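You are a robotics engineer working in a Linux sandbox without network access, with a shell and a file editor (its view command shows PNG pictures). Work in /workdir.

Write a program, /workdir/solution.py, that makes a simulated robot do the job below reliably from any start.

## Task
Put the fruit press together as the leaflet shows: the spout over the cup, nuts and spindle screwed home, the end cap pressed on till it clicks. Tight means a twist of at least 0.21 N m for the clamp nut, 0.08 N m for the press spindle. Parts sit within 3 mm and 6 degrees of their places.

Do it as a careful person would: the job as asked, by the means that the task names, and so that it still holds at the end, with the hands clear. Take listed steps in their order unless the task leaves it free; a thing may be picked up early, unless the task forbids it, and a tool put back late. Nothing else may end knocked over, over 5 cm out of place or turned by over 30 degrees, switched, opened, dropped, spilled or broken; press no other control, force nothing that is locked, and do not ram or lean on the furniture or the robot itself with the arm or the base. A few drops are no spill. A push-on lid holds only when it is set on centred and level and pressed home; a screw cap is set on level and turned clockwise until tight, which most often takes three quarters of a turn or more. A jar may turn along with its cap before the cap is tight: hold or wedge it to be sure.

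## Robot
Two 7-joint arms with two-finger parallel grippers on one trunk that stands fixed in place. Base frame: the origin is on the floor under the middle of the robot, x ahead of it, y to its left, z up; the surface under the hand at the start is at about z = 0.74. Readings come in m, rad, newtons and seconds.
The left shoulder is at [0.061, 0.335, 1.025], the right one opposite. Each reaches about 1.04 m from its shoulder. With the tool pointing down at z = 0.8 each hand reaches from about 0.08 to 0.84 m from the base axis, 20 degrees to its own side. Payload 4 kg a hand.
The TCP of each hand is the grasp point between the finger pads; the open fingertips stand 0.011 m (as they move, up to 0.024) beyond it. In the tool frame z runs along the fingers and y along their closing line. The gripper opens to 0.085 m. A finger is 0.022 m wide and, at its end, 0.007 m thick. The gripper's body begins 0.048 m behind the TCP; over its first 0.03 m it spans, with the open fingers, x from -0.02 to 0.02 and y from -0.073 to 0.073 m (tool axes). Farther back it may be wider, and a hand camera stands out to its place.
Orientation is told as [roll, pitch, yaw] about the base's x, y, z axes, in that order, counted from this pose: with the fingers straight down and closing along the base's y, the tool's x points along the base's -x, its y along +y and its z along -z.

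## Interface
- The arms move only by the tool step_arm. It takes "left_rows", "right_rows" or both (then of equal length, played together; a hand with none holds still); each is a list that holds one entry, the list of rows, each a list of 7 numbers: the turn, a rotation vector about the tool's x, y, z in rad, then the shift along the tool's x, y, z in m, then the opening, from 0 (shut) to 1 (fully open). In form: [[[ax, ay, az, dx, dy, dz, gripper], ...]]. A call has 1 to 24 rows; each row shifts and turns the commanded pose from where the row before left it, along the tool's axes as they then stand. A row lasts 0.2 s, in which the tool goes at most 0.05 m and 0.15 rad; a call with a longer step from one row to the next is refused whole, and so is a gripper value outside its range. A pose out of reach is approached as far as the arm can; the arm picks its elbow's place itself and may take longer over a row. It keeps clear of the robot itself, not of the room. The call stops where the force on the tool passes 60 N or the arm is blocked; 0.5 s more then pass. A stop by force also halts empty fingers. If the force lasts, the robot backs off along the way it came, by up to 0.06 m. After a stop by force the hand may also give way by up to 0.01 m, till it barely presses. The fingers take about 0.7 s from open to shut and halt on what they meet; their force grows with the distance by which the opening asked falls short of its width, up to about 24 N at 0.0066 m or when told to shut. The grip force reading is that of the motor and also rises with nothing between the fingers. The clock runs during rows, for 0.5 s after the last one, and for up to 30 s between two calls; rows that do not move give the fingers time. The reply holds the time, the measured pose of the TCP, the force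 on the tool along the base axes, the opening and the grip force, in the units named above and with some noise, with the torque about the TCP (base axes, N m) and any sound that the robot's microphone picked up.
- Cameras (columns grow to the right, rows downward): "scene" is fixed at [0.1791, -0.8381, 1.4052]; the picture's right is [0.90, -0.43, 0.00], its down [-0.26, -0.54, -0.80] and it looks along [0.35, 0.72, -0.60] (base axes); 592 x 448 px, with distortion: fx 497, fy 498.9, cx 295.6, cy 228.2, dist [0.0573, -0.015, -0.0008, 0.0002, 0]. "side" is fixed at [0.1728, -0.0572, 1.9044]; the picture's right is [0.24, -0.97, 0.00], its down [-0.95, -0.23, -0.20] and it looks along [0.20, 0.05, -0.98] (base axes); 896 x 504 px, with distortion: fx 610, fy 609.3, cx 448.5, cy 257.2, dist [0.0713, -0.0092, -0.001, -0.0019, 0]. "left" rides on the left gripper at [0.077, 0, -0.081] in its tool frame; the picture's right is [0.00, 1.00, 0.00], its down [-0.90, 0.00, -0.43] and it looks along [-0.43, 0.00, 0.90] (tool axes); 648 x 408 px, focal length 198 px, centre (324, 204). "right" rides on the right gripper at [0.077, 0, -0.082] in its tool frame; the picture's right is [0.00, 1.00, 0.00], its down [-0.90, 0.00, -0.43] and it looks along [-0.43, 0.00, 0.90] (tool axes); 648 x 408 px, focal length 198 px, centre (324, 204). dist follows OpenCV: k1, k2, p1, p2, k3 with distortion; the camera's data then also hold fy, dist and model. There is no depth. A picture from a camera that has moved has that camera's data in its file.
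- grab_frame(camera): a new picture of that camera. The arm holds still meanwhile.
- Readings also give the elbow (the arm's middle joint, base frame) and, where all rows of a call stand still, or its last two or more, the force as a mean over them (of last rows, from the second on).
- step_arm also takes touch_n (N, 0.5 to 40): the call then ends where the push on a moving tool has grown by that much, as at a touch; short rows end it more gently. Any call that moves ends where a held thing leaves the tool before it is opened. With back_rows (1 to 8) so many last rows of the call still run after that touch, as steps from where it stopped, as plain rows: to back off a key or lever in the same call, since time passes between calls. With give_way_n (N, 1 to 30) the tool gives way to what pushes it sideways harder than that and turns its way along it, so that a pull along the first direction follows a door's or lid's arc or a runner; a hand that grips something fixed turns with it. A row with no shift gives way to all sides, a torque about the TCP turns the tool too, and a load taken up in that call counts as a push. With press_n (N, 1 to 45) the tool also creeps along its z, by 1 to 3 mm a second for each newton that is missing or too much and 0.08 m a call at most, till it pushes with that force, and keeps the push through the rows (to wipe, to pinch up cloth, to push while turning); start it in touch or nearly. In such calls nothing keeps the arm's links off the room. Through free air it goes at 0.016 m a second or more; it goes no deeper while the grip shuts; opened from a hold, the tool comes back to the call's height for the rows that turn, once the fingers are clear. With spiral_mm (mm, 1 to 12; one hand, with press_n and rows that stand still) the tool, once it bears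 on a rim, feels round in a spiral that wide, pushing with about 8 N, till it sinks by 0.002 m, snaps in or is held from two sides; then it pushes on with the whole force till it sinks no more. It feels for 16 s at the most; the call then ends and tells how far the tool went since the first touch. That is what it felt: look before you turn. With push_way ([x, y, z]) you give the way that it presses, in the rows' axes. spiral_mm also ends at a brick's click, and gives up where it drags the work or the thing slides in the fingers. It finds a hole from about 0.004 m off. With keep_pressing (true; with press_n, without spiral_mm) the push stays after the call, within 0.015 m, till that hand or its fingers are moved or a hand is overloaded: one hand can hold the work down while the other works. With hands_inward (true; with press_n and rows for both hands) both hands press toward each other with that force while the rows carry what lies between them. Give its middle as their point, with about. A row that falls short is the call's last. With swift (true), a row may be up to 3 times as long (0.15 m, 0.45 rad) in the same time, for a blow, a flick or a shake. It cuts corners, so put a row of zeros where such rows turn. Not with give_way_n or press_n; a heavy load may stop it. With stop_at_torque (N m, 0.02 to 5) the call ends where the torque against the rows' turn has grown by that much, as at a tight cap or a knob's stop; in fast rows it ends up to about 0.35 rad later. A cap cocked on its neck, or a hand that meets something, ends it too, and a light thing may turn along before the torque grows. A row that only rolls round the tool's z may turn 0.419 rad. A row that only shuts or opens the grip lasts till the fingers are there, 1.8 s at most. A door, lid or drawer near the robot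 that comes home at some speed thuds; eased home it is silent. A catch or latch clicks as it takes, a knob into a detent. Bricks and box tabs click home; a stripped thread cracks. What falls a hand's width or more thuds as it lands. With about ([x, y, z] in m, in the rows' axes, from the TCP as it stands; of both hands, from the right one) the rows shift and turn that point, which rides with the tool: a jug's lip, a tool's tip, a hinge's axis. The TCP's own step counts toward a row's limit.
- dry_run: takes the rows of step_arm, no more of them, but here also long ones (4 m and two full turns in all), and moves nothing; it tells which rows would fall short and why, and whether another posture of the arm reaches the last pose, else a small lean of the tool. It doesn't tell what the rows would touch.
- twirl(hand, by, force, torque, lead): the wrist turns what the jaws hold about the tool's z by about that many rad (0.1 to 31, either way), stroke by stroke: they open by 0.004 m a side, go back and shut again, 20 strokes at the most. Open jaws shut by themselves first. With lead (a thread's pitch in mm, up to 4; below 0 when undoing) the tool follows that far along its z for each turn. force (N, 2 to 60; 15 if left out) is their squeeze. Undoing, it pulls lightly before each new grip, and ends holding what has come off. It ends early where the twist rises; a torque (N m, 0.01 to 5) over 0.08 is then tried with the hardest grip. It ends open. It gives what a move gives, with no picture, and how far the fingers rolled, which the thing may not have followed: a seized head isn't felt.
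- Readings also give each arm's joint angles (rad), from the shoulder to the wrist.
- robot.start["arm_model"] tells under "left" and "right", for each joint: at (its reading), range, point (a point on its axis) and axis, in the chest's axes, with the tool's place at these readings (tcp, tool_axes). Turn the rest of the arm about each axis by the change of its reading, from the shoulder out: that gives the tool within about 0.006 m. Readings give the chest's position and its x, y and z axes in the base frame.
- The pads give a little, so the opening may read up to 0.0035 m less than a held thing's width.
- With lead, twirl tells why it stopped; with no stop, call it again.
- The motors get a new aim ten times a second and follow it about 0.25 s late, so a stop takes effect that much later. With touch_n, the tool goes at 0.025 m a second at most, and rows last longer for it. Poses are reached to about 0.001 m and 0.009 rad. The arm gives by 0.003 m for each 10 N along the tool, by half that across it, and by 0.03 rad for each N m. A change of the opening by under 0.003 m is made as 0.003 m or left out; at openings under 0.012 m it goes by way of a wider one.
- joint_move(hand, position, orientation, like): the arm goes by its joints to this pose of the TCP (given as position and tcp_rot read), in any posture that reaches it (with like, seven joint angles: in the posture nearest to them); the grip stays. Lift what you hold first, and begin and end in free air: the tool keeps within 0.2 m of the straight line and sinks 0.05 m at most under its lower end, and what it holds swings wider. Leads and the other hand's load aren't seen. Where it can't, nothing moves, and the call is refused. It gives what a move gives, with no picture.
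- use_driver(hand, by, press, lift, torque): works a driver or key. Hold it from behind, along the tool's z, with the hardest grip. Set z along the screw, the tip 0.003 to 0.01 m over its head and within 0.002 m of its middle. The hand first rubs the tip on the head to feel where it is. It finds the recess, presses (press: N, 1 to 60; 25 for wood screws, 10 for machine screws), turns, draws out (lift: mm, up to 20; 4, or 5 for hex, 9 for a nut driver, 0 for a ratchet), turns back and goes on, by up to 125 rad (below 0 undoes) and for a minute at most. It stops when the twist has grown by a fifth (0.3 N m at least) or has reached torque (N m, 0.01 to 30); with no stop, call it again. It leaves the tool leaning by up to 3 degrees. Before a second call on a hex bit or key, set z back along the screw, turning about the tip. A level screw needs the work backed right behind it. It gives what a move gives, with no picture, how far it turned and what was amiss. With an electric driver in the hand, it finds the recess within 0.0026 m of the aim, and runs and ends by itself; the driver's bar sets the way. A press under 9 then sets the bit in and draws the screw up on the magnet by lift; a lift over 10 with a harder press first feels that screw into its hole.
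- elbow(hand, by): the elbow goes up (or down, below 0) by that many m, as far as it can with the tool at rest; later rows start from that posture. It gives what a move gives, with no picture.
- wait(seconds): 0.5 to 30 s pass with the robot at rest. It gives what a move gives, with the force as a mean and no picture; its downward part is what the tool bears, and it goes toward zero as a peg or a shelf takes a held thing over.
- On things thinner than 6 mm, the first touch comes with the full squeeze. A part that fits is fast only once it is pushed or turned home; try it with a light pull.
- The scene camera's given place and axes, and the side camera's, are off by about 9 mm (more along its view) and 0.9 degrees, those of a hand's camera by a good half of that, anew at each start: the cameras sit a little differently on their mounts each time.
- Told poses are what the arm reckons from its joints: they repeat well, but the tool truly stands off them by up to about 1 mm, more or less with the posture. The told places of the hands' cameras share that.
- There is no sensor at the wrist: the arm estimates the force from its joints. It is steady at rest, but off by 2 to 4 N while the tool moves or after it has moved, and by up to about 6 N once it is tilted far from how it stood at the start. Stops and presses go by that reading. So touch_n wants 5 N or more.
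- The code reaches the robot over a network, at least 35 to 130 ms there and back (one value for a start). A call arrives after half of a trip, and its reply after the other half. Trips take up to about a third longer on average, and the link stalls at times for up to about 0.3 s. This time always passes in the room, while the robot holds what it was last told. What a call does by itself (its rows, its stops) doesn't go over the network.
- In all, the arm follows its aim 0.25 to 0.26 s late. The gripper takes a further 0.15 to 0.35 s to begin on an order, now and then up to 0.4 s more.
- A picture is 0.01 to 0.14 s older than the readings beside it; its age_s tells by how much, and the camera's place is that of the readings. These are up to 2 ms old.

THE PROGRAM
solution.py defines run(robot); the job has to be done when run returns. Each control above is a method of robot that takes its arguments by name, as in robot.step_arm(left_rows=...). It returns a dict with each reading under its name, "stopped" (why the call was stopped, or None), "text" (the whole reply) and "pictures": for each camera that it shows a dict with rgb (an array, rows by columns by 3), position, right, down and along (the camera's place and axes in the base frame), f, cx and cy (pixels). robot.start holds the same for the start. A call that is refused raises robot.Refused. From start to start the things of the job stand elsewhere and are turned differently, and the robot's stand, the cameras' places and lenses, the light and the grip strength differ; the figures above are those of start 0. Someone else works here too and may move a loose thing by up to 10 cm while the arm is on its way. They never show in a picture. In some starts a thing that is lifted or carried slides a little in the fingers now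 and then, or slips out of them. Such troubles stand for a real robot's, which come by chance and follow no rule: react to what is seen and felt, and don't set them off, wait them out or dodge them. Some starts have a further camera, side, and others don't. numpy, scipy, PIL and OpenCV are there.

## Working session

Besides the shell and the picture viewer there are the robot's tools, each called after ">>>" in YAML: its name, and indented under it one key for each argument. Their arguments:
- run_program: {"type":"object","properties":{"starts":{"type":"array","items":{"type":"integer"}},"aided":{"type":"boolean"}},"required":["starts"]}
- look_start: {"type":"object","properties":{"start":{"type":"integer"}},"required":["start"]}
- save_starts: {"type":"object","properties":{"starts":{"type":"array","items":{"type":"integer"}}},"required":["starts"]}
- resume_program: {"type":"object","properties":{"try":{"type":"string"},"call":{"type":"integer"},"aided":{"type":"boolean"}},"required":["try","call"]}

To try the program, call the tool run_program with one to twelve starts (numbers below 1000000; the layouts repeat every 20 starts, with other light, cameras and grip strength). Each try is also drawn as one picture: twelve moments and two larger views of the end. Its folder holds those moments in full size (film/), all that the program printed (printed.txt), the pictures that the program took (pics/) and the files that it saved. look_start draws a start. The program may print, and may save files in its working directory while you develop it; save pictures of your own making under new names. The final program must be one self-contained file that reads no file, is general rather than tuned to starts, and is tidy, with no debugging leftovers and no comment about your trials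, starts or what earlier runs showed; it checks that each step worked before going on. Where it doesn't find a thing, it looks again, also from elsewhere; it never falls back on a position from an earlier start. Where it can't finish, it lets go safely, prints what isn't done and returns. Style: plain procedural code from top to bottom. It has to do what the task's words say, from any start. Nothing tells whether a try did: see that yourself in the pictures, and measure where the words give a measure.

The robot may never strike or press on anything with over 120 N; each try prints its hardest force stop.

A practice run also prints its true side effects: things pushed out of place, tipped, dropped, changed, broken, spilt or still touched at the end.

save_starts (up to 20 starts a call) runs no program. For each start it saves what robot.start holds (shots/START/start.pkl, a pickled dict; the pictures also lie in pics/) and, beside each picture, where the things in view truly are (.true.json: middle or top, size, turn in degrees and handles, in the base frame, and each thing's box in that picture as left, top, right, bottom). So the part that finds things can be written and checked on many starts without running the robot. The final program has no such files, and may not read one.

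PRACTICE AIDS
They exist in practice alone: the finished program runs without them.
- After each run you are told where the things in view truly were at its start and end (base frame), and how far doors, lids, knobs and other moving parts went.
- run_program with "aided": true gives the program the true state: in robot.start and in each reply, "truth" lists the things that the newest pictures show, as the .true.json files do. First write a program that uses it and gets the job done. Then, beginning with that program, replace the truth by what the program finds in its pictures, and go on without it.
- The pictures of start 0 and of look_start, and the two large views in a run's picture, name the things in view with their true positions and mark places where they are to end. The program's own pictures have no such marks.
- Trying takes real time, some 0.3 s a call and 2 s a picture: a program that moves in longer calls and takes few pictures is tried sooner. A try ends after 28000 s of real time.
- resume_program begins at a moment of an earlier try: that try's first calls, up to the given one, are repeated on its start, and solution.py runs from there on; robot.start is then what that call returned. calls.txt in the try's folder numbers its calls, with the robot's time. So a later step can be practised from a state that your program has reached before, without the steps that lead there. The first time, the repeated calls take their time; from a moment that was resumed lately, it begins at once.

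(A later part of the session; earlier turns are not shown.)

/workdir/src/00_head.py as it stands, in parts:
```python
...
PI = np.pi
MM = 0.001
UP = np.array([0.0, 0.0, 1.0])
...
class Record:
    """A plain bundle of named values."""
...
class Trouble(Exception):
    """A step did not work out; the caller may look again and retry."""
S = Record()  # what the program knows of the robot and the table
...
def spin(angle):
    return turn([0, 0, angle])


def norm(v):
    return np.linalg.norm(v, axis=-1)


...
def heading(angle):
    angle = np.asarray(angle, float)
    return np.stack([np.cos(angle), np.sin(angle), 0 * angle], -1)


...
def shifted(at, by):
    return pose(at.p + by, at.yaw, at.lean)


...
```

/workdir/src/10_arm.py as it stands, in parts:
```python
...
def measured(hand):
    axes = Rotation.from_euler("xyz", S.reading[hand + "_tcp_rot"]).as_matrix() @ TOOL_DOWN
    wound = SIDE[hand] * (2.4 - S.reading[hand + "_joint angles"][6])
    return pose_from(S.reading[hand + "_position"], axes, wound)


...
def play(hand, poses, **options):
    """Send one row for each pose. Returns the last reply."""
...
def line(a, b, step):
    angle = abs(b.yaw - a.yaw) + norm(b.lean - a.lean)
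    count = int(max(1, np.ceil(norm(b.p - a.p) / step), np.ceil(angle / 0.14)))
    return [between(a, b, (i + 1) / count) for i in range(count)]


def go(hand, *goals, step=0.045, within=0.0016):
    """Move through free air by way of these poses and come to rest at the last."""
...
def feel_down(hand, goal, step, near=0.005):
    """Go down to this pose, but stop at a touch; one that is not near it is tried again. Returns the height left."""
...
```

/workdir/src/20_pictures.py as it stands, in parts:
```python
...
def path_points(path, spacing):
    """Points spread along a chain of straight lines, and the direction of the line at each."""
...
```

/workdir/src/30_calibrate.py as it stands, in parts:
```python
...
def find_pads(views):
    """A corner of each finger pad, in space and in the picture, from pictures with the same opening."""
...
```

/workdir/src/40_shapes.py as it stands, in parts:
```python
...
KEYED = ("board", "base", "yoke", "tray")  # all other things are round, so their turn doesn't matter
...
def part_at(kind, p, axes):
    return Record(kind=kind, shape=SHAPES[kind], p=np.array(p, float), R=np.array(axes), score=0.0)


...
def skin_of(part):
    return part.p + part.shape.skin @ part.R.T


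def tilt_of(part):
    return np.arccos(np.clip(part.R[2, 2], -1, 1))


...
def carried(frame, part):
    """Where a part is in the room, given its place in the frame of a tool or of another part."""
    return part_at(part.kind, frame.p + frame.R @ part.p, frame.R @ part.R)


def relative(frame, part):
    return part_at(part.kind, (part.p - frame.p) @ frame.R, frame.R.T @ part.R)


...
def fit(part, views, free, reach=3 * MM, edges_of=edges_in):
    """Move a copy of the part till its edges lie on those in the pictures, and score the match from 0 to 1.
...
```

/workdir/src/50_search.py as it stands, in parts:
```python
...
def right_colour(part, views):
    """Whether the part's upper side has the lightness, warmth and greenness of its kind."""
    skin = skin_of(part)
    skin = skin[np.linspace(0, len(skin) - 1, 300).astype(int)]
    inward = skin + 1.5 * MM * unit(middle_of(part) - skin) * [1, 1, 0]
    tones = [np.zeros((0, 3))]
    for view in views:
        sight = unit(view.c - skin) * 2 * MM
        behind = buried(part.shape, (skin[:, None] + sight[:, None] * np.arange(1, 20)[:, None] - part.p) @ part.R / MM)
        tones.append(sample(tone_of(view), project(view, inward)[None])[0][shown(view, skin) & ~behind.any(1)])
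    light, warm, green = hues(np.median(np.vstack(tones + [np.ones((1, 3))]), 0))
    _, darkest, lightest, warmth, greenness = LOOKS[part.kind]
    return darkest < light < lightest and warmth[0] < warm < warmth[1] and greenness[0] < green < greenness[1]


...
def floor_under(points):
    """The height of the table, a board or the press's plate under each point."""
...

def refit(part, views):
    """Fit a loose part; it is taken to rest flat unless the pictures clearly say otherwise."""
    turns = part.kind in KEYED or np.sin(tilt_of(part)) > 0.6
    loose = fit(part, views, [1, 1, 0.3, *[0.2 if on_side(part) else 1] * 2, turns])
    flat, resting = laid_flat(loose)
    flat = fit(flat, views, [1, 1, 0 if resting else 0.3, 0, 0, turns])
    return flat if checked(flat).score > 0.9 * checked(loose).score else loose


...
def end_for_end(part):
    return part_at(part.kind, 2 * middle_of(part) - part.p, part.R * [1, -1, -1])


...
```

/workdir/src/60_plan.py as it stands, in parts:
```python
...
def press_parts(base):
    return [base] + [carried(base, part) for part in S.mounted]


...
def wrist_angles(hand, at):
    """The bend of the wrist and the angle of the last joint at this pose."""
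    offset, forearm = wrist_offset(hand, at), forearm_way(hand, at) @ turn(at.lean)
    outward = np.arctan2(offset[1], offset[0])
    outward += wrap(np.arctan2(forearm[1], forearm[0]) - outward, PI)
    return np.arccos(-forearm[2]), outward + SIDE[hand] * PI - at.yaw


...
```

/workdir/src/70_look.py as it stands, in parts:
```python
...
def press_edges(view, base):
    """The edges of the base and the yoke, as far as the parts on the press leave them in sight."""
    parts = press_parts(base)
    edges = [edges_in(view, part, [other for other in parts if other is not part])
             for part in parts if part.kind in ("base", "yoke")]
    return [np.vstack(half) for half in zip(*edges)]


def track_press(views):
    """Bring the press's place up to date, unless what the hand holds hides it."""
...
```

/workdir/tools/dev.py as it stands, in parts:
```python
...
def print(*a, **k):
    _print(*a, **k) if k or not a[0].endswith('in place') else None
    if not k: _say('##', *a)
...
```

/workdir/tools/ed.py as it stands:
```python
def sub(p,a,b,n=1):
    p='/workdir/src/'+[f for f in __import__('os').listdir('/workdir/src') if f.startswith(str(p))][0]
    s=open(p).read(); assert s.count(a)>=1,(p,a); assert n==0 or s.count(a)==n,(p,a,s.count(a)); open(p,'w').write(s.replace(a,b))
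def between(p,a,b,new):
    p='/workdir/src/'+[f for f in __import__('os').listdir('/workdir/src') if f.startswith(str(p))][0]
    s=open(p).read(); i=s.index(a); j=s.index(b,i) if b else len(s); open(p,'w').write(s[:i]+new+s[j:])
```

```bash
cd /workdir && cat src/60_plan.py
```

```text
# ---------------------------------------------------------------- keeping clear

def press_parts(base):
    return [base] + [carried(base, part) for part in S.mounted]


def obstacles(*ignored):
    """The highest known point over each small cell of the table."""
    things = S.boards + S.fixtures + S.loose + [S.base] + [carried(S.base, part) for part in S.mounted if part.kind not in ignored]
    points = np.vstack([skin_of(thing) for thing in things if thing not in ignored] + [S.leaflet] + S.bumps)
    points = points[np.argsort(-points[:, 2])]
    return points[np.unique(np.round(points[:, :2] / 0.003) @ [10000, 1], return_index=True)[1]]


def rise_needed(at, boxes, points):
    """How far these boxes, borne by a tool at this pose, must rise to be above everything; below 0 if they are."""
    corners = at.p + corners_of(boxes).reshape(-1, 3) @ at.R.T
    rise = (floor_under(corners) - corners[:, 2]).max()
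    low, high = corners.min(0) + (rise + 1e-4) * UP, corners.max(0) + UP
    local = (points[np.all((points > low) & (points < high), 1)] - at.p) @ at.R
    upward = np.where(abs(at.R[2]) < 1e-6, 1e-6, at.R[2])
    for box in boxes:
        ends = (local - box[:, None]) / upward
        enter, leave = ends.min(0).max(1), ends.max(0).min(1)
        rise = leave[leave > enter].max(initial=rise)
    return rise


def room_beside(at, widths, points):
    """The gap, up to 12 mm, that the hand keeps to all sides on its way down to this pose; None if it hits."""
    boxes, room = np.vstack([hand_boxes(width) for width in widths]), None
    for gap in np.array([0, 1.5, 3, 5, 8, 12]) * MM:
        raised = shifted(at, UP * gap * np.sin(norm(at.lean)))
        if rise_needed(raised, boxes + gap * np.array([[-1, -1, 0], [1, 1, 0]]), points) > 0:
            break
        room = gap
    return room


def safe_height(hand, at, points, gap=0.012):
    """The least height at which the hand, in this attitude, and what it holds clear everything by the gap."""
    boxes = np.vstack([hand_boxes(S.jaw[hand]), hand_boxes(jaw_width(hand))[:2]])
    if S.held:
        skin = skin_of(S.held)
        boxes = np.vstack([boxes, [[skin.min(0), skin.max(0)]]])
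    return at.p[2] + rise_needed(at, boxes + gap * np.array([[-1], [1]]), points)


def path_over(hand, corners, points):
    """A low path by way of these poses over all that is in the way, which rises and sinks straight at its ends."""
    start, goal = corners[0], corners[-1]
    path = [start] + [at for a, b in zip(corners, corners[1:]) for at in line(a, b, 0.025)]
    heights = np.array([safe_height(hand, at, points) for at in path])
    if max(norm((at.p - start.p)[:2]) for at in corners) > 0.12:
        # A loose thing may have been moved since it was seen, so pass over the tallest one wherever it may be.
        tallest = max([middle_of(part)[2] + part.shape.height / 2 - S.table for part in S.loose], default=0)
        heights = np.maximum(heights, [safe_height(hand, at, points[:0]) + tallest - BOARD_THICKNESS for at in path])
    if not S.held:
        heights = np.maximum(heights, [at.p[2] for at in path])
    heights = np.max([heights, np.append(heights[1:], goal.p[2]), np.append(start.p[2], heights[:-1])], 0)
    heights = np.minimum(np.maximum.accumulate(heights), np.maximum.accumulate(heights[::-1])[::-1])
    return [at_height(at, height) for at, height in zip(path, heights)]


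def travel(hand, goal):
    """Go to this pose: straight, or round in front of the leaflet where the shelf leaves no room to pass over it."""
    def room(path):
        return min(headroom(hand, at) for at in path)

    start, points = S.aim[hand], obstacles()
    path = path_over(hand, [start, goal], points)
    if room(path) < HEADROOM:
        front = S.leaflet[:, 0].min() - 0.03
        corners = [pose([min(at.p[0], front), *at.p[1:]], at.yaw, at.lean) for at in (start, goal)]
        path = max(path, path_over(hand, [start, *corners, goal], points), key=room)
    if room(path) < min(HEADROOM, headroom(hand, start)) - 0.015:
        raise Trouble(f"the {hand} arm has no room under the shelf")
    go(hand, *path, goal)


def wrist_offset(hand, at):
    return at.p - WRIST_TO_TCP * at.R[:, 2] - SHOULDER[hand]


def forearm_way(hand, at):
    """The direction from the elbow to the wrist at this pose, with the elbow up."""
    offset = wrist_offset(hand, at)
    along = unit(offset)
    cosine = np.clip((norm(offset) ** 2 + FOREARM ** 2 - UPPER_ARM ** 2) / (2 * norm(offset) * FOREARM), -1, 1)
    return along * cosine - unit(UP - along * along[2]) * np.sqrt(1 - cosine ** 2)


def headroom(hand, at):
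    """How far the forearm's axis is from the wall shelf at this pose."""
    forearm = at.p - WRIST_TO_TCP * at.R[:, 2] - np.linspace(0, FOREARM, 12)[:, None] * forearm_way(hand, at)
    edge = [S.leaflet[:, 0].mean() + 0.01, S.table + SHELF_HEIGHT]
    return norm((edge - forearm[:, ::2]).clip(0)).min()


def wrist_angles(hand, at):
    """The bend of the wrist and the angle of the last joint at this pose."""
    offset, forearm = wrist_offset(hand, at), forearm_way(hand, at) @ turn(at.lean)
    outward = np.arctan2(offset[1], offset[0])
    outward += wrap(np.arctan2(forearm[1], forearm[0]) - outward, PI)
    return np.arccos(-forearm[2]), outward + SIDE[hand] * PI - at.yaw


def unwound(hand, at):
    """The same pose with its yaw counted so that the last joint is in its range."""
    twist = wrist_angles(hand, at)[1]
    return pose(at.p, at.yaw + twist - wrap(twist), at.lean)


def easy_yaw(hand, point):
    """The yaw at which the last joint is in the middle of its range, with the hand upright at this point."""
    return wrist_angles(hand, pose(point, 0))[1]


def nearer_hand(point):
    """The hand that gets over this point more easily."""
    return min(SIDE, key=lambda hand: abs(norm(wrist_offset(hand, pose(point, 0))) - 0.45))


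def strain(hand, at, above):
    """A cost for how awkward this pose is for the arm, which also has to get so far above it."""
    nearest, farthest = sorted(norm(wrist_offset(hand, shifted(at, UP * height))) for height in (0, above))
    bend, twist = wrist_angles(hand, at)
    if nearest < LEAST_REACH or farthest > MOST_REACH or bend > 1.9 or abs(twist) > 2.8:
        return np.inf
    tried = sum(cost for by, other, cost in S.failed
                if by == hand and norm(at.p - other.p) < 0.03 and norm(at.R - other.R).max() < 0.5)
    return (6 * norm(at.lean) ** 2 + 0.1 * twist ** 2 + 4 * max(0, 0.4 - bend) + tried
            + 30 * max(0, farthest - MOST_REACH + 0.045) + 30 * max(0, LEAST_REACH + 0.07 - nearest))


def viewpoint(hand, wanted, points):
    """The nearest pose to the one wanted that is clear of everything and well in reach."""
    for _ in range(40):
        at = at_height(wanted, max(wanted.p[2], safe_height(hand, wanted, points, 0.014)))
        offset = wrist_offset(hand, at)
        excess = norm(offset) - np.clip(norm(offset), LEAST_REACH + 0.03, MOST_REACH - 0.015)
        if headroom(hand, at) < HEADROOM:
            wanted = shifted(wanted, [-0.01, 0, 0])
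        elif abs(excess) > MM:
            wanted = shifted(wanted, -np.clip(excess, -0.02, 0.02) * unit(offset * [1, 1, 0]))
        else:
            break
    return at


# ---------------------------------------------------------------- choosing a grip

# In millimetres: the grip's distance from the axis, its height, how far the fingertips go past it, the width there.
# Further grips only serve to get a thing out of a tight place.
GRIPS = {
    "cup": [(0, 30, 14, 51)],
    "tray": [(54, 22, 7.5, 4)],
    "basket": [(39.8, 48, 10, 4.5)],
    "strainer": [(0, 14, 4, 14)],
    "plunger": [(0, 58, 10, 26)],
    "sleeve": [(0, 45, 8, 22)],
    "yoke": [(0, 8, 6, 34)],
    "washer": [(0, 4, 2.7, 24)],
    "nut": [(0, 12.5, 7.5, 31)],
    "spindle": [(0, 43, 6, 28), (0, 19, 6, 12), (0, 64, 6, 11)],
    "wheel": [(0, 6, 4, 55)],
    "cap": [(0, 8, 4, 18)],
}


def tool_for(hand, part, held):
    """The tool pose at which a part, lying so in the tool's frame, is at this place in the room."""
    axes = part.R @ held.R.T
    return unwound(hand, pose_from(part.p - axes @ held.p, axes, 0))


def grip_on(kind, number, wall, roll, pitch, shallow=0, aside=0):
    """A way to hold a part: turned about its axis by roll and tipped about the closing line by pitch."""
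    radius, height, depth, width = np.array(GRIPS[kind][number]) * MM
    tool = Record(R=spin(roll) @ turn([0, pitch, 0]) @ TOOL_DOWN)
    tool.p = spin(roll) @ [0, wall * radius, height] + tool.R @ [aside, 0, depth - shallow - tip_reach(width)]
    return Record(held=relative(tool, part_at(kind, [0, 0, 0], np.eye(3))), roll=roll, pitch=pitch, width=width,
                  number=number, style=(number, wall, pitch, shallow, aside, roll * (kind in KEYED)),
                  cost=4 * shallow / depth + 8 * (shallow >= depth) + (abs(aside) / 0.006) ** 0.5 + abs(pitch) + 3 * number)


def grips_for(part, cramped):
    """All grips worth weighing; in a cramped place also slanting ones. A part that leans far is taken with the closing line level."""
    kind, hinge, tilt = part.kind, lean_of(part.R[:, 2]) @ part.R, tilt_of(part)
    first = 0 if kind in KEYED else np.arctan2(hinge[1], hinge[0]) - PI / 2
    stride = 12 if kind == "yoke" or np.sin(tilt) > 0.43 else 2 if cramped or tilt > 2 else 1
    for number, (radius, _, depth, _) in enumerate(GRIPS[kind][:None if on_side(part) else 1]):
        for wall, roll in itertools.product((1, -1) if radius else (1,), first + np.arange(0, 24, stride) * PI / 12):
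            if kind == "tray" and (wall * np.cos(roll) < -0.75 or abs(wrap(roll, PI / 3)) > 0.01):
                continue  # the spout, or one of the lugs inside the wall, is there
            if cramped or tilt > 2 or (tilt > 0.3 and abs(np.sin(roll - first)) < 0.01):
                ways = itertools.product(np.arange(-11, 12) * PI / 12, (0, 2, 4, 6), (0, -4, 4, -7, 7))
            elif kind == "yoke":
                ways = itertools.product((0, -0.3, 0.3), (0, 4), (0, -25, 25))
            else:
                ways = [(0, 0, 0), (0, 2, 0), (0, 6, 0)] + [(pitch, shallow, 0) for pitch in (-0.3, 0.3) for shallow in (0, 3)]
            across = part.R[2] @ heading(roll)
            for pitch, shallow, aside in ways:
                if shallow < depth + 1.5 * abs(np.sin(pitch)) and across * np.sin(pitch) + part.R[2, 2] * np.cos(pitch) > 0.6:
                    yield grip_on(kind, number, wall, roll, pitch, shallow * MM, aside * MM)


def cheapest(options, finish):
    """The best of these options; finish() adds the costs that are slow to work out, given what would be too much."""
    best = Record(cost=np.inf)
    for option in sorted(options, key=lambda option: option.cost):
        if option.cost >= best.cost:
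            break
        option.cost += finish(option, best.cost - option.cost)
        best = option if option.cost < best.cost else best
    return best


def crowding(at, widths, points):
    room = room_beside(at, widths, points)
    return np.inf if room is None else 6 / (room / MM + 1.5) - 6 / 13.5


def placings(goal, grip):
    """The ways in which a part in this grip may be turned at this goal, and by how much it is tipped in each.

    On the table a part may be let go tipped, if it falls back on its foot from there."""
    part, kind = goal.part, goal.part.kind
    if kind in KEYED and goal.seat:
        return [(part_at(kind, part.p, part.R @ spin(yaw)), 0) for yaw in ((0, PI) if kind == "yoke" else (0,))]
    most = 0 if goal.seat or kind in KEYED or on_side(part) else 0.62 * part.shape.topples_at
    stride, ways = 12 if on_side(part) else 1 if goal.seat else 2, []
    for tip in {0, np.clip(grip.pitch, -most, most)}:
        tipped = turn([0, -tip, 0]) @ spin(-grip.roll * (kind not in KEYED))
        foot = part.p - UP * (part.shape.skin @ tipped[2]).min()
        ways += [(part_at(kind, foot, part.R @ spin(k * PI / 12) @ tipped), abs(tip)) for k in range(0, 24, stride)]
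    return ways


def best_place(hand, grip, goals, points):
    """The best of these goals for a part in this grip, and the tool's pose there."""
    def finish(option, limit):
        drop = 0
        if not option.seat:
            drop = max(0, rise_needed(option.at, hand_boxes(grip.width), points[:0]) + 0.0005)
            option.at = shifted(option.at, UP * drop)
            if drop > 0.006 or room_at(skin_of(carried(option.at, grip.held))[::9], points).min() < 0.006:
                return np.inf
        return 600 * drop + crowding(option.at, [grip.width + 0.012], points)

    options = []
    for goal in goals:
        for place, tip in placings(goal, grip):
            at = tool_for(hand, place, grip.held)
            options.append(Record(seat=goal.seat, part=goal.part, at=at, above=goal.above,
                                  cost=goal.cost + 1.5 * tip + strain(hand, at, goal.above)))
    return cheapest(options, finish)


def room_at(spots, points):
    """How far each spot is from any thing, from a board's edge and from the rim of the table's known part."""
    hull = cv2.convexHull(np.vstack([footprint(thing) for thing in S.boards + [S.base]]))
    rims = [board.p + board.shape.points * MM @ board.R.T for board in S.boards]
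    taken = cKDTree(np.vstack(rims + [skin_of(S.base), points[points[:, 2] > floor_under(points) + 0.003]])[:, :2])
    return np.minimum(taken.query(spots[:, :2])[0], [cv2.pointPolygonTest(hull, spot, True) for spot in spots[:, :2]])


def free_spots(radius, points):
    """Well spread level places among the things on the table, each with the room that it leaves round this radius."""
    spots = np.mgrid[[slice(low, high, 0.015) for low, high in TABLE_PATCH.T] + [slice(0, 1)]].reshape(3, -1).T
    spots[:, 2] = floor_under(spots)
    rooms, chosen = np.minimum(room_at(spots, points) - radius, 0.04), []
    for n in np.argsort(-rooms, kind="stable")[:np.sum(rooms > min(0.008, 0.04 - radius))]:
        if all(norm(spots[n] - spot) > 0.05 for _, spot in chosen):
            chosen.append((rooms[n], spots[n]))
    return chosen


def stopovers(part, giver, takers, points):
    """Goals on the table where one hand can leave the part for another: upright, or else lying a handier way."""
    def ease(hand, spot):
        return strain(hand, pose(spot + 0.05 * UP, easy_yaw(hand, spot + 0.05 * UP)), 0.06)

    upright, lying = [], []
    for room, spot in free_spots(max(part.shape.radius, part.shape.height / 2), points):
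        taker = min(takers, key=lambda hand: ease(hand, spot))
        cost = 8 + 60 * (0.04 - room) + 3 * norm(spot - part.p) + ease(giver, spot) + ease(taker, spot)
        if part.kind != "spindle" and tilt_of(part) < 2.3:
            upright.append(Record(part=part_at(part.kind, spot, np.eye(3)), seat=None, above=0.04, cost=cost))
        if tilt_of(part) > 1.2:
            axis = spin(-SIDE[taker] * 0.9) @ unit((SHOULDER[taker] - spot) * [1, 1, 0])
            axes = np.stack([-UP, np.cross(UP, axis), axis], 1)
            place = part_at(part.kind, spot - axis * part.shape.height / 2 + UP * part.shape.radius, axes)
            lying.append(Record(part=place, seat=None, above=0.04, cost=cost + 12))
    return [goal for goals in (upright, lying) for goal in sorted(goals, key=lambda goal: goal.cost)[:6]]


def plan_move(part, seats):
    """Choose the hand, the grip and the goal for this part: one of the seats, or else a stopover on the table."""
    def finish(move, limit):
        grip, hand = move.grip, move.hand
        slanted = part.kind == "spindle" or (part.kind in ("sleeve", "yoke") and tilt_of(part) < 0.1
                                             and abs(grip.pitch) < 0.35)
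        goals = seats + spots[hand] if grip.number == 0 and (grip.pitch == 0 or slanted) else spots[hand]
        known = places.get((hand, grip.style))
        least = known.cost if known else min([goal.cost for goal in goals], default=np.inf)
        if least >= limit:
            return np.inf
        crowd, move.opening = min((crowding(move.at, [grip.width, grip.width + extra], points) + (0.021 - extra) * 100,
                                   grip.width + extra) for extra in (0.021, 0.011))
        if crowd + least >= limit:
            return np.inf
        move.goal = places[hand, grip.style] = known or best_place(hand, grip, goals, points)
        return crowd + move.goal.cost

    points, plain = obstacles(part, "basket"), grip_on(part.kind, 0, 1, 0, 0)
    takers = [hand for hand in SIDE if best_place(hand, plain, seats, points).cost < np.inf]
    spots, places = {hand: stopovers(part, hand, takers or SIDE, points) for hand in SIDE}, {}
    ways = [way for way in (part, end_for_end(part)) if tilt_of(way) < 2] if part.kind in ("sleeve", "washer") else [part]
    for cramped in (False, True):
        moves = [Record(hand=hand, part=way, grip=grip, at=tool_for(hand, way, grip.held))
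                 for way in ways for grip in grips_for(way, cramped) for hand in SIDE]
        for move in moves:
            move.cost = move.grip.cost + strain(move.hand, move.at, 0.06)
        best = cheapest(moves, finish)
        if best.cost < np.inf:
            break
    return best
```

```bash
cd /workdir && cp -r src src_028 && python - <<'EOF'
exec(open('tools/ed.py').read())
between('10','def feel_down','def in_reach','''def feel_down(hand, goal, step, near=0.005):
    """Go down to this pose, but stop at a touch; one that is not near it is tried again. Returns the height left."""
    for attempt in range(3):
        before = measured(hand).p[2] - goal.p[2]
        touched = play(hand, line(S.aim[hand], goal, step), touch_n=6)["stopped"]
        left = measured(hand).p[2] - goal.p[2]
        if not touched:
            return left if left > 0.004 else 0
        if left < near or (attempt and left > before - 0.002):
            break
        go(hand, shifted(S.aim[hand], 0.001 * UP), within=0.004)
    return left


''')
between('70','def track_press','def has_slid','''def track_press(views):
    """Make sure that the press is where it was. Pictures from an upright hand also bring its place up to date."""
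    base = fit(S.base, views, [1, 1, 0, 0, 0, 0.2 * (len(views) > 1)], edges_of=press_edges)
    if base.score > 0.2:
        S.base = base if views[0].R[2, 2] < -0.87 else S.base
    elif sum(len(press_edges(view, S.base)[0]) for view in views) > 90:
        S.base_moved = True
        raise Trouble("the press is not where it was")


''')
EOF
cat src/*.py | awk 'length>120{print NR": "length": "$0}'; cat tools/dev.py
```

```text
392: 125:         S.seat[hand] = least_squares(misses, S.seat[hand], args=find_pads(views), loss="cauchy", f_scale=scale, x_scale=MM).x
445: 121:                 edges.append(path_points(np.array([(x0, y0, z), (x1, y0, z), (x1, y1, z), (x0, y1, z), (x0, y0, z)]), 6))
717: 122:     """The same for a thing on its side, whose glints drown its edges: it stands out, and the ground beside it doesn't."""
797: 121:     """The part at the nearest tilt at which it can rest, on the surface under it if that is close, and whether it is."""
808: 125:     """The part with its score cut for each millimetre, from the second on, that it would reach into a board or the table."""
811: 125:         if depth and np.any(floor_under(skin[:, None] + depth * heading(np.arange(4) * PI / 2)).min(1) > skin[:, 2] + depth):
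840: 121:         guess = max((fit(part_at("tray", tray.p, tray.R @ spin(yaw)), views[:4], [0, 0, 0, 0, 0, 0.3], edges_of=spout_in)
953: 131:     things = S.boards + S.fixtures + S.loose + [S.base] + [carried(S.base, part) for part in S.mounted if part.kind not in ignored]
1128: 124:                   cost=4 * shallow / depth + 8 * (shallow >= depth) + (abs(aside) / 0.006) ** 0.5 + abs(pitch) + 3 * number)
1132: 134:     """All grips worth weighing; in a cramped place also slanting ones. A part that leans far is taken with the closing line level."""
1145: 127:                 ways = [(0, 0, 0), (0, 2, 0), (0, 6, 0)] + [(pitch, shallow, 0) for pitch in (-0.3, 0.3) for shallow in (0, 3)]
1148: 126:                 if shallow < depth + 1.5 * abs(np.sin(pitch)) and across * np.sin(pitch) + part.R[2, 2] * np.cos(pitch) > 0.6:
1263: 122:     ways = [way for way in (part, end_for_end(part)) if tilt_of(way) < 2] if part.kind in ("sleeve", "washer") else [part]
1336: 121:         cost = sum(norm(at.p - place.p) + 0.004 * wrist_angles(hand, place)[1] ** 2 for at, place in zip(wanted, places))
1468: 121:     """Look how the held part sits in the fingers; it may have slid or tipped since it was taken. Returns the picture."""
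1556: 123:     """Bring the held part over its seat, by pictures of the part and of the press. Returns the tool's pose at the seat."""
1773: 123:     """Bring the hand up and clear. A part that is caught is let go; an arm that has fallen short starts anew from home."""


# ---- development hooks
import pickle as _pk, time as _tm, traceback as _tb
np.set_printoptions(suppress=True, precision=1, linewidth=200)
_views, _file, _truth, _t0 = [], open('log.txt', 'w'), [], _tm.time()
_NAMES = {'press base':'base','juice cup':'cup','juice tray':'tray','press basket':'basket','strainer disc':'strainer','plunger':'plunger','yoke bar':'yoke','hand wheel':'wheel','spacer sleeve':'sleeve','thick washer':'washer','press spindle':'spindle','end cap':'cap','clamp nut':'nut'}
def _say(*a): print(f"[{S.reading['t']:.0f}|{len(_views) - 1}]", *a, file=_file, flush=True)
_print = print
def print(*a, **k):
    _print(*a, **k) if k or not a[0].endswith('in place') else None
    if not k: _say('##', *a)
def _plain(x):
    if isinstance(x, Record): return {'__rec': {k: _plain(v) for k, v in vars(x).items() if k not in ('shape', 'robot', 'reading', 'move', 'hold_view')}}
    if isinstance(x, dict): return {k: _plain(v) for k, v in x.items()}
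    if isinstance(x, (list, tuple)): return type(x)(_plain(v) for v in x)
    return x.copy() if isinstance(x, np.ndarray) else x
def _rich(x):
    if isinstance(x, dict) and '__rec' in x:
        r = Record(**{k: _rich(v) for k, v in x['__rec'].items()})
        if hasattr(r, 'kind') and hasattr(r, 'R'): r.shape = SHAPES[r.kind]
        return r
    if isinstance(x, dict): return {k: _rich(v) for k, v in x.items()}
    if isinstance(x, (list, tuple)): return type(x)(_rich(v) for v in x)
    return x
def _vs(part):
    c = [t for t in _truth if _NAMES.get(t['name']) == part.kind]
    s = f"{part.kind}@{part.p * 1e3} tilt {np.degrees(tilt_of(part)):.0f} s{part.score:.2f}"
    if not c: return s
    mid = lambda t: np.array(t['centre']) + spin(np.radians(t['yaw'])) @ [0, {'base': 0.03, 'tray': 0.014}.get(part.kind, 0), 0]
    t = min(c, key=lambda t: norm(mid(t) - middle_of(part)))
    return s + f" err{(middle_of(part) - mid(t)) * 1e3} T{t['tilt']}" + (f" dyaw{np.degrees(wrap(yaw_of(part.R) - np.radians(t['yaw']), PI)):.1f}" if part.kind in KEYED else '')
def _wrap(name, after=None, before=None):
    f = globals()[name]
    def g(*a, **k):
        if before: before(*a, **k)
        r = f(*a, **k)
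        if after: after(r, *a, **k)
        return r
    globals()[name] = g
def _cmd(r, name, **a):
    if name == 'grab_frame':
        _truth[:] = r.get('truth', []); h = a['camera']; pic = dict(r['pictures'][h]); pic['rgb'] = cv2.imencode('.png', pic['rgb'])[1]
        _views.append(dict(hand=h, picture=pic, position=S.reading[h + '_position'], width=jaw_width(h), t=S.reading['t'], truth=list(_truth), tag=[f.name for f in _tb.extract_stack() if f.name in ('survey', 'take', 'check_seat', 'line_up', 'set_down', 'search_near', 'recover', 'attempt', 'screw_home')][-1:],
                           state=_plain({k: getattr(S, k) for k in ('base', 'mounted', 'held', 'loose', 'boards', 'seat', 'fixtures', 'lost')})))
    elif name == 'twirl' or 'press_n' in a or r.get('heard') or (r['stopped'] and 'as much as was asked' not in r['stopped']):
        h = a.get('hand') or ('left' if 'left_rows' in a else 'right')
        extra = [l[:230] for l in r['text'].split('\n') if not l.startswith(('left_', 'right_', 'chest', 't:')) and 'joints allow' not in l]
        _say('  ', name, {k: v for k, v in a.items() if k in ('press_n', 'spiral_mm', 'by')}, np.array(r[h + '_position']) * 1e3, 'F', r[h + '_ft_force'], 'Tz', r[h + '_torque'][2], 'w', r[h + '_gripper_width'], extra)
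_wrap('command', _cmd)
def _move(m, part, step):
    g = m.grip; _say('plan', _vs(part), m.hand, 'seat' if m.goal.seat else f'RELAY {m.goal.at.p * 1e3}', f"c{m.cost:.1f} lean{np.degrees(norm(m.at.lean)):.0f}/{np.degrees(norm(m.goal.at.lean)):.0f} yaw{np.degrees(m.at.yaw):.0f}/{np.degrees(m.goal.at.yaw):.0f} st{g.number},{np.degrees(g.pitch):.0f},{g.style[3]*1e3:.0f},{g.style[4]*1e3:.0f} o{(m.opening-g.width)*1e3:.0f}")
_wrap('choose_move', _move)
_wrap('track', lambda r, part, views, *a: _say('  track', _vs(part), f'last {fit(part, views[-1:], [0.1, 0.1, 0, 0, 0, 0], 1.5 * MM).score:.2f}'))
_wrap('track_press', lambda r, views: _say('  press', _vs(S.base)))
_wrap('track_held', lambda view, hand: _say('  held', _vs(carried(view, S.held)), 'off', (S.held.p - S.grip.held.p) * 1e3, f'w{view.width * 1e3:.1f}'))
_wrap('has_slid', lambda r, *a: r and _say('  SLID'))
_wrap('feel_down', lambda r, hand, goal, step, **k: _say(f'  feel left {r * 1e3:.1f}', 'xy', (measured(hand).p - goal.p)[:2] * 1e3, 'F', S.reading[hand + '_ft_force'], 'stop' if S.reading['stopped'] else ''))
_wrap('check_seat', lambda r, hand, part, seat: _say('  seat', r, _vs(part), 'miss', (part.p - carried(S.base, seat).p) * 1e3))
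_wrap('find', lambda r, kind, *a: _say('  find', kind, [_vs(p) for p in r]) if S.base else None)
def _state(step):
    _pk.dump(_plain(S), open(f"state_{S.reading['t']:.1f}.pkl", 'wb')); _say(f"== attempt {step.kind} t={S.reading['t']:.2f} real {_tm.time() - _t0:.0f}")
_wrap('attempt', None, _state)
_screw, _seat = screw_home, check_seat
def screw_home(hand, at, step): return True if _QUICK and step.kind == 'nut' else _screw(hand, at, step)
def check_seat(hand, part, seat): return True if _QUICK and part.kind == 'nut' else _seat(hand, part, seat)
_run = run
def run(robot):
    try:
        if _RESUME:
            vars(S).update(vars(_rich(_pk.load(open(_RESUME, 'rb'))))); S.robot, S.reading, S.move, S.fell_short = robot, robot.start, None, False
            if not hasattr(S, 'fixtures'): S.fixtures = [p for p in S.loose if p.kind == 'stand']; S.loose = [p for p in S.loose if p.kind != 'stand']
            build(); persist("hands", 5, clear_hands)
        else:
            _run(robot)
    except Exception:
        _say(_tb.format_exc()); _print(_tb.format_exc()[-600:])
    _say('end'); _pk.dump(_views, open('views.pkl', 'wb'))
_RESUME = None
_QUICK = True
```

```bash
cd /workdir && python - <<'EOF'
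exec(open('tools/ed.py').read())
sub('30','''        S.seat[hand] = least_squares(misses, S.seat[hand], args=find_pads(views), loss="cauchy", f_scale=scale, x_scale=MM).x
''','''        S.seat[hand] = least_squares(misses, S.seat[hand], args=find_pads(views),
                                     loss="cauchy", f_scale=scale, x_scale=MM).x
''')
sub('40','''                edges.append(path_points(np.array([(x0, y0, z), (x1, y0, z), (x1, y1, z), (x0, y1, z), (x0, y0, z)]), 6))
''','''                rim = np.array([(x0, y0, z), (x1, y0, z), (x1, y1, z), (x0, y1, z), (x0, y0, z)])
                edges.append(path_points(rim, 6))
''')
sub('50','''"""The same for a thing on its side, whose glints drown its edges: it stands out, and the ground beside it doesn't."""''','''"""The same for a thing on its side, whose glints drown its edges: it stands out from the ground beside it."""''')
sub('50','''"""The part at the nearest tilt at which it can rest, on the surface under it if that is close, and whether it is."""''','''"""The part at the nearest tilt at which it can rest, on the surface under it if that is close; and if it is."""''')
sub('50','''"""The part with its score cut for each millimetre, from the second on, that it would reach into a board or the table."""''','''"""The part with its score cut for each millimetre, from the second on, that it reaches into what it rests on."""''')
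between('50','''    skin = skin_of(part)
    for depth in np.array([1.5''','def refit','''    if part.kind not in ("board", "base"):
        skin = skin_of(part)
        for depth in np.array([1.5, 2.5, 3.5]) * MM:
            floor = floor_under(skin[:, None] + depth * heading(np.arange(4) * PI / 2)).min(1)
            if np.any(floor > skin[:, 2] + depth):
                part.score *= 0.93
    return part


''')
sub('50','''        guess = max((fit(part_at("tray", tray.p, tray.R @ spin(yaw)), views[:4], [0, 0, 0, 0, 0, 0.3], edges_of=spout_in)
                     for yaw in np.arange(30) * PI / 15), key=score_of)
''','''        turns = [part_at("tray", tray.p, tray.R @ spin(yaw)) for yaw in np.arange(30) * PI / 15]
        guess = max((fit(way, views[:4], [0, 0, 0, 0, 0, 0.3], edges_of=spout_in) for way in turns), key=score_of)
''')
sub('60','''    things = S.boards + S.fixtures + S.loose + [S.base] + [carried(S.base, part) for part in S.mounted if part.kind not in ignored]
''','''    things = S.boards + S.fixtures + S.loose + [part for part in press_parts(S.base) if part.kind not in ignored]
''')
sub('60','''    return Record(held=relative(tool, part_at(kind, [0, 0, 0], np.eye(3))), roll=roll, pitch=pitch, width=width,
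                  number=number, style=(number, wall, pitch, shallow, aside, roll * (kind in KEYED)),
                  cost=4 * shallow / depth + 8 * (shallow >= depth) + (abs(aside) / 0.006) ** 0.5 + abs(pitch) + 3 * number)
''','''    cost = 4 * shallow / depth + 8 * (shallow >= depth) + (abs(aside) / 0.006) ** 0.5 + abs(pitch) + 3 * number
    return Record(held=relative(tool, part_at(kind, [0, 0, 0], np.eye(3))), roll=roll, pitch=pitch, width=width,
                  number=number, style=(number, wall, pitch, shallow, aside, roll * (kind in KEYED)), cost=cost)
''')
sub('60','''    """All grips worth weighing; in a cramped place also slanting ones. A part that leans far is taken with the closing line level."""
''','''    """All grips worth weighing; in a cramped place also slanting ones.

    A part that leans far is taken with the closing line level."""
''')
sub('60','''                ways = [(0, 0, 0), (0, 2, 0), (0, 6, 0)] + [(pitch, shallow, 0) for pitch in (-0.3, 0.3) for shallow in (0, 3)]
''','''                ways = [(0, 0, 0), (0, 2, 0), (0, 6, 0), *itertools.product((-0.3, 0.3), (0, 3), (0,))]
''')
sub('60','''                if shallow < depth + 1.5 * abs(np.sin(pitch)) and across * np.sin(pitch) + part.R[2, 2] * np.cos(pitch) > 0.6:
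''','''                downward = across * np.sin(pitch) + part.R[2, 2] * np.cos(pitch)
                if downward > 0.6 and shallow < depth + 1.5 * abs(np.sin(pitch)):
''')
sub('60','''    ways = [way for way in (part, end_for_end(part)) if tilt_of(way) < 2] if part.kind in ("sleeve", "washer") else [part]
''','''    ways = [part]
    if part.kind in ("sleeve", "washer"):
        ways = [way for way in (part, end_for_end(part)) if tilt_of(way) < 2]
''')
sub('70','''        cost = sum(norm(at.p - place.p) + 0.004 * wrist_angles(hand, place)[1] ** 2 for at, place in zip(wanted, places))
''','''        cost = sum(norm(at.p - place.p) + 0.004 * wrist_angles(hand, place)[1] ** 2
                   for at, place in zip(wanted, places))
''')
sub('70','''"""Look how the held part sits in the fingers; it may have slid or tipped since it was taken. Returns the picture."""''','''"""Look how the held part sits in the fingers, where it may have slid or tipped. Returns the picture."""''')
sub('80','''"""Bring the held part over its seat, by pictures of the part and of the press. Returns the tool's pose at the seat."""''','''"""Bring the held part over its seat, by pictures of it and of the press. Returns the tool's pose at the seat."""''')
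sub('90','''"""Bring the hand up and clear. A part that is caught is let go; an arm that has fallen short starts anew from home."""''','''"""Bring the hand up and clear. A part that is caught is let go; an arm that has fallen short goes home."""''')
EOF
cat src/*.py | awk 'length>120{print NR": "length": "$0}'; cat src/*.py > /tmp/final.py; python -m pyflakes /tmp/final.py; python - <<'EOF'
import ast,re
s=open('/tmp/final.py').read()
t=ast.parse(s)
names=[n.name for n in t.body if isinstance(n,(ast.FunctionDef,ast.ClassDef))]
for n in t.body:
    if isinstance(n,ast.Assign):
        for tg in n.targets:
            names+= [x.id for x in ast.walk(tg) if isinstance(x,ast.Name)]
for n in names:
    if len(re.findall(r'\b'+n+r'\b',s))<2: print('unused',n)
EOF
cat /tmp/p.py; cat /tmp/e.py
```

```text
exec(open('/workdir/tools/lib.py').read())
def describe(m):
    if m.cost==np.inf: return 'NONE'
    g=m.grip; return f"{m.hand[0]}{'' if m.goal.seat else ' RELAY'+str(m.goal.at.p.round(2))} c{m.cost:.1f} lean{np.degrees(norm(m.at.lean)):.0f}/{np.degrees(norm(m.goal.at.lean)):.0f} st{g.number},{np.degrees(g.pitch):.0f},{g.style[3]*1e3:.0f},{g.style[4]*1e3:.0f} o{(m.opening-g.width)*1e3:.0f}"
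for n in map(int,sys.argv[1:]):
    F,S.table_top,S.leaflet,S.behind_leaflet,odd=pickle.load(open(f'v/found{n}.pkl','rb')); S.table=0.74
    F=[part_at(*f[:3]) for f in F]; S.boards=F[-2:]; S.base=F[0]; S.loose=F[1:-5]; S.fixtures=F[-5:-2]; S.mounted=[]; S.bumps=[]; S.failed=[]; S.held=None
    if not any(p.kind=='spindle' for p in S.loose): print('   (no spindle)')
    map_leaflet(pickle.load(open(f'v/cal_{n}.pkl','rb'))[1]); s=f'{n}:'; t0=time.time()
    for step in STEPS:
        parts=[p for p in S.loose if p.kind==step.kind]
        if not parts: continue
        part=parts[0]
        for k in range(3):
            m=plan_move(part,open_seats(step))
            if m.cost>2.5: s+=f' {step.kind}/{np.degrees(tilt_of(part)):.0f} {describe(m)};'
            if m.cost==np.inf: break
            q=laid_flat(carried(m.goal.at,m.grip.held),[tilt_of(m.goal.part)])[0]; part.p,part.R=q.p,q.R
            if m.goal.seat: break
        S.loose.remove(part); S.mounted.append(m.goal.seat if m.cost<np.inf and m.goal.seat else open_seats(step)[0].seat)
    print(s,f'{time.time()-t0:.0f}s',flush=True)
exec(open('tools/lib.py').read())
for name in sys.argv[1:]:
    try: L=pickle.load(open(f'runs/{name}/views.pkl','rb'))
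    except Exception: continue
    T={}
    for d in L:
        for t in d['truth']: T[t['name']]=t
    b=T['press base']; R=spin(np.radians(b['yaw'])); o=np.array(b['centre'])+R@[0,0.03,0]; s=name+' '
    for k,pl in (('juice cup',(0,-.093)),('juice tray',(0,-0.014)),('press basket',(0,0)),('strainer disc',(0,0)),('plunger',(0,0)),('yoke bar',(0,0))):
        e=((np.array(T[k]['centre'])-o)@R)[:2]-pl; s+=f"{NAMES[k][:5]} {norm(e)*1e3:.1f}({e[0]*1e3:+.1f},{e[1]*1e3:+.1f}) "
    print(s, 'trayyaw',T['juice tray']['yaw']-b['yaw'])
python3.13: No module named pyflakes
```

```bash
cd /workdir && cat src/*.py > solution.py && python - <<'EOF'
import symtable,builtins
s=open('solution.py').read()
top=symtable.symtable(s,'s','exec')
g={x.get_name() for x in top.get_symbols() if x.is_assigned() or x.is_imported() or x.is_namespace()}
def walk(t):
    for x in t.get_symbols():
        if x.is_global() and x.get_name() not in g and not hasattr(builtins,x.get_name()): print('undefined',t.get_name(),x.get_name())
        if t.get_type()=='function' and x.is_local() and not x.is_referenced() and not x.get_name().startswith(('_','.')) and not any(x.get_name() in c.get_identifiers() for c in t.get_children()): print('unused',t.get_name(),x.get_name())
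    for c in t.get_children(): walk(c)
walk(top)
EOF
grep -n "open(\|pickle\|print(" solution.py; timeout 500 python /tmp/p.py 0 3 18; df -h /workdir | tail -1; du -sh runs
```

```text
unused go step
unused tumbles count
unused rests floors
unused edge_taps stack
unused blot_taps across
unused leanings hinge
unused settle tray
unused genexpr board
unused genexpr yaw
unused obstacles ignored
unused path_over hand
unused path_over points
unused path_over tallest
unused travel front
unused placings foot
unused finish limit
unused room_at hull
unused plan_move plain
unused plan_move takers
unused plan_move cramped
unused look_round points
unused look_round middle
unused search_press views
unused press_edges view
unused engaged part
unused withdraw at
871:def footprint(part):
886:            paint(allowed, stack.low, footprint(other), 0)
1213:    hull = cv2.convexHull(np.vstack([footprint(thing) for thing in S.boards + [S.base]]))
1836:            print(f"{name}: {trouble}")
1851:        print(f"{step.kind}: in place")
1867:        print("The hands could not be taken clear.")
1869:        print("Not done:", ", ".join(step.kind for step in STEPS[len(S.mounted):]))
0: washer/54 l RELAY[ 0.42 -0.23  0.78] c12.0 lean39/0 st0,15,0,0 o21; 8s
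3: tray/12 l RELAY[0.52 0.44 0.79] c10.8 lean12/0 st0,0,0,0 o21; spindle/90 r RELAY[ 0.43 -0.2   0.78] c25.4 lean0/0 st1,90,0,0 o21; spindle/90 r c10.1 lean45/45 st0,45,0,0 o21; 36s
18: spindle/90 l RELAY[ 0.33 -0.21  0.78] c28.7 lean15/15 st1,-105,0,7 o21; spindle/90 r c10.1 lean30/60 st0,60,0,4 o21; 35s
/dev/vda        252G  6.3G   75G   8% /
4.7G	runs
```

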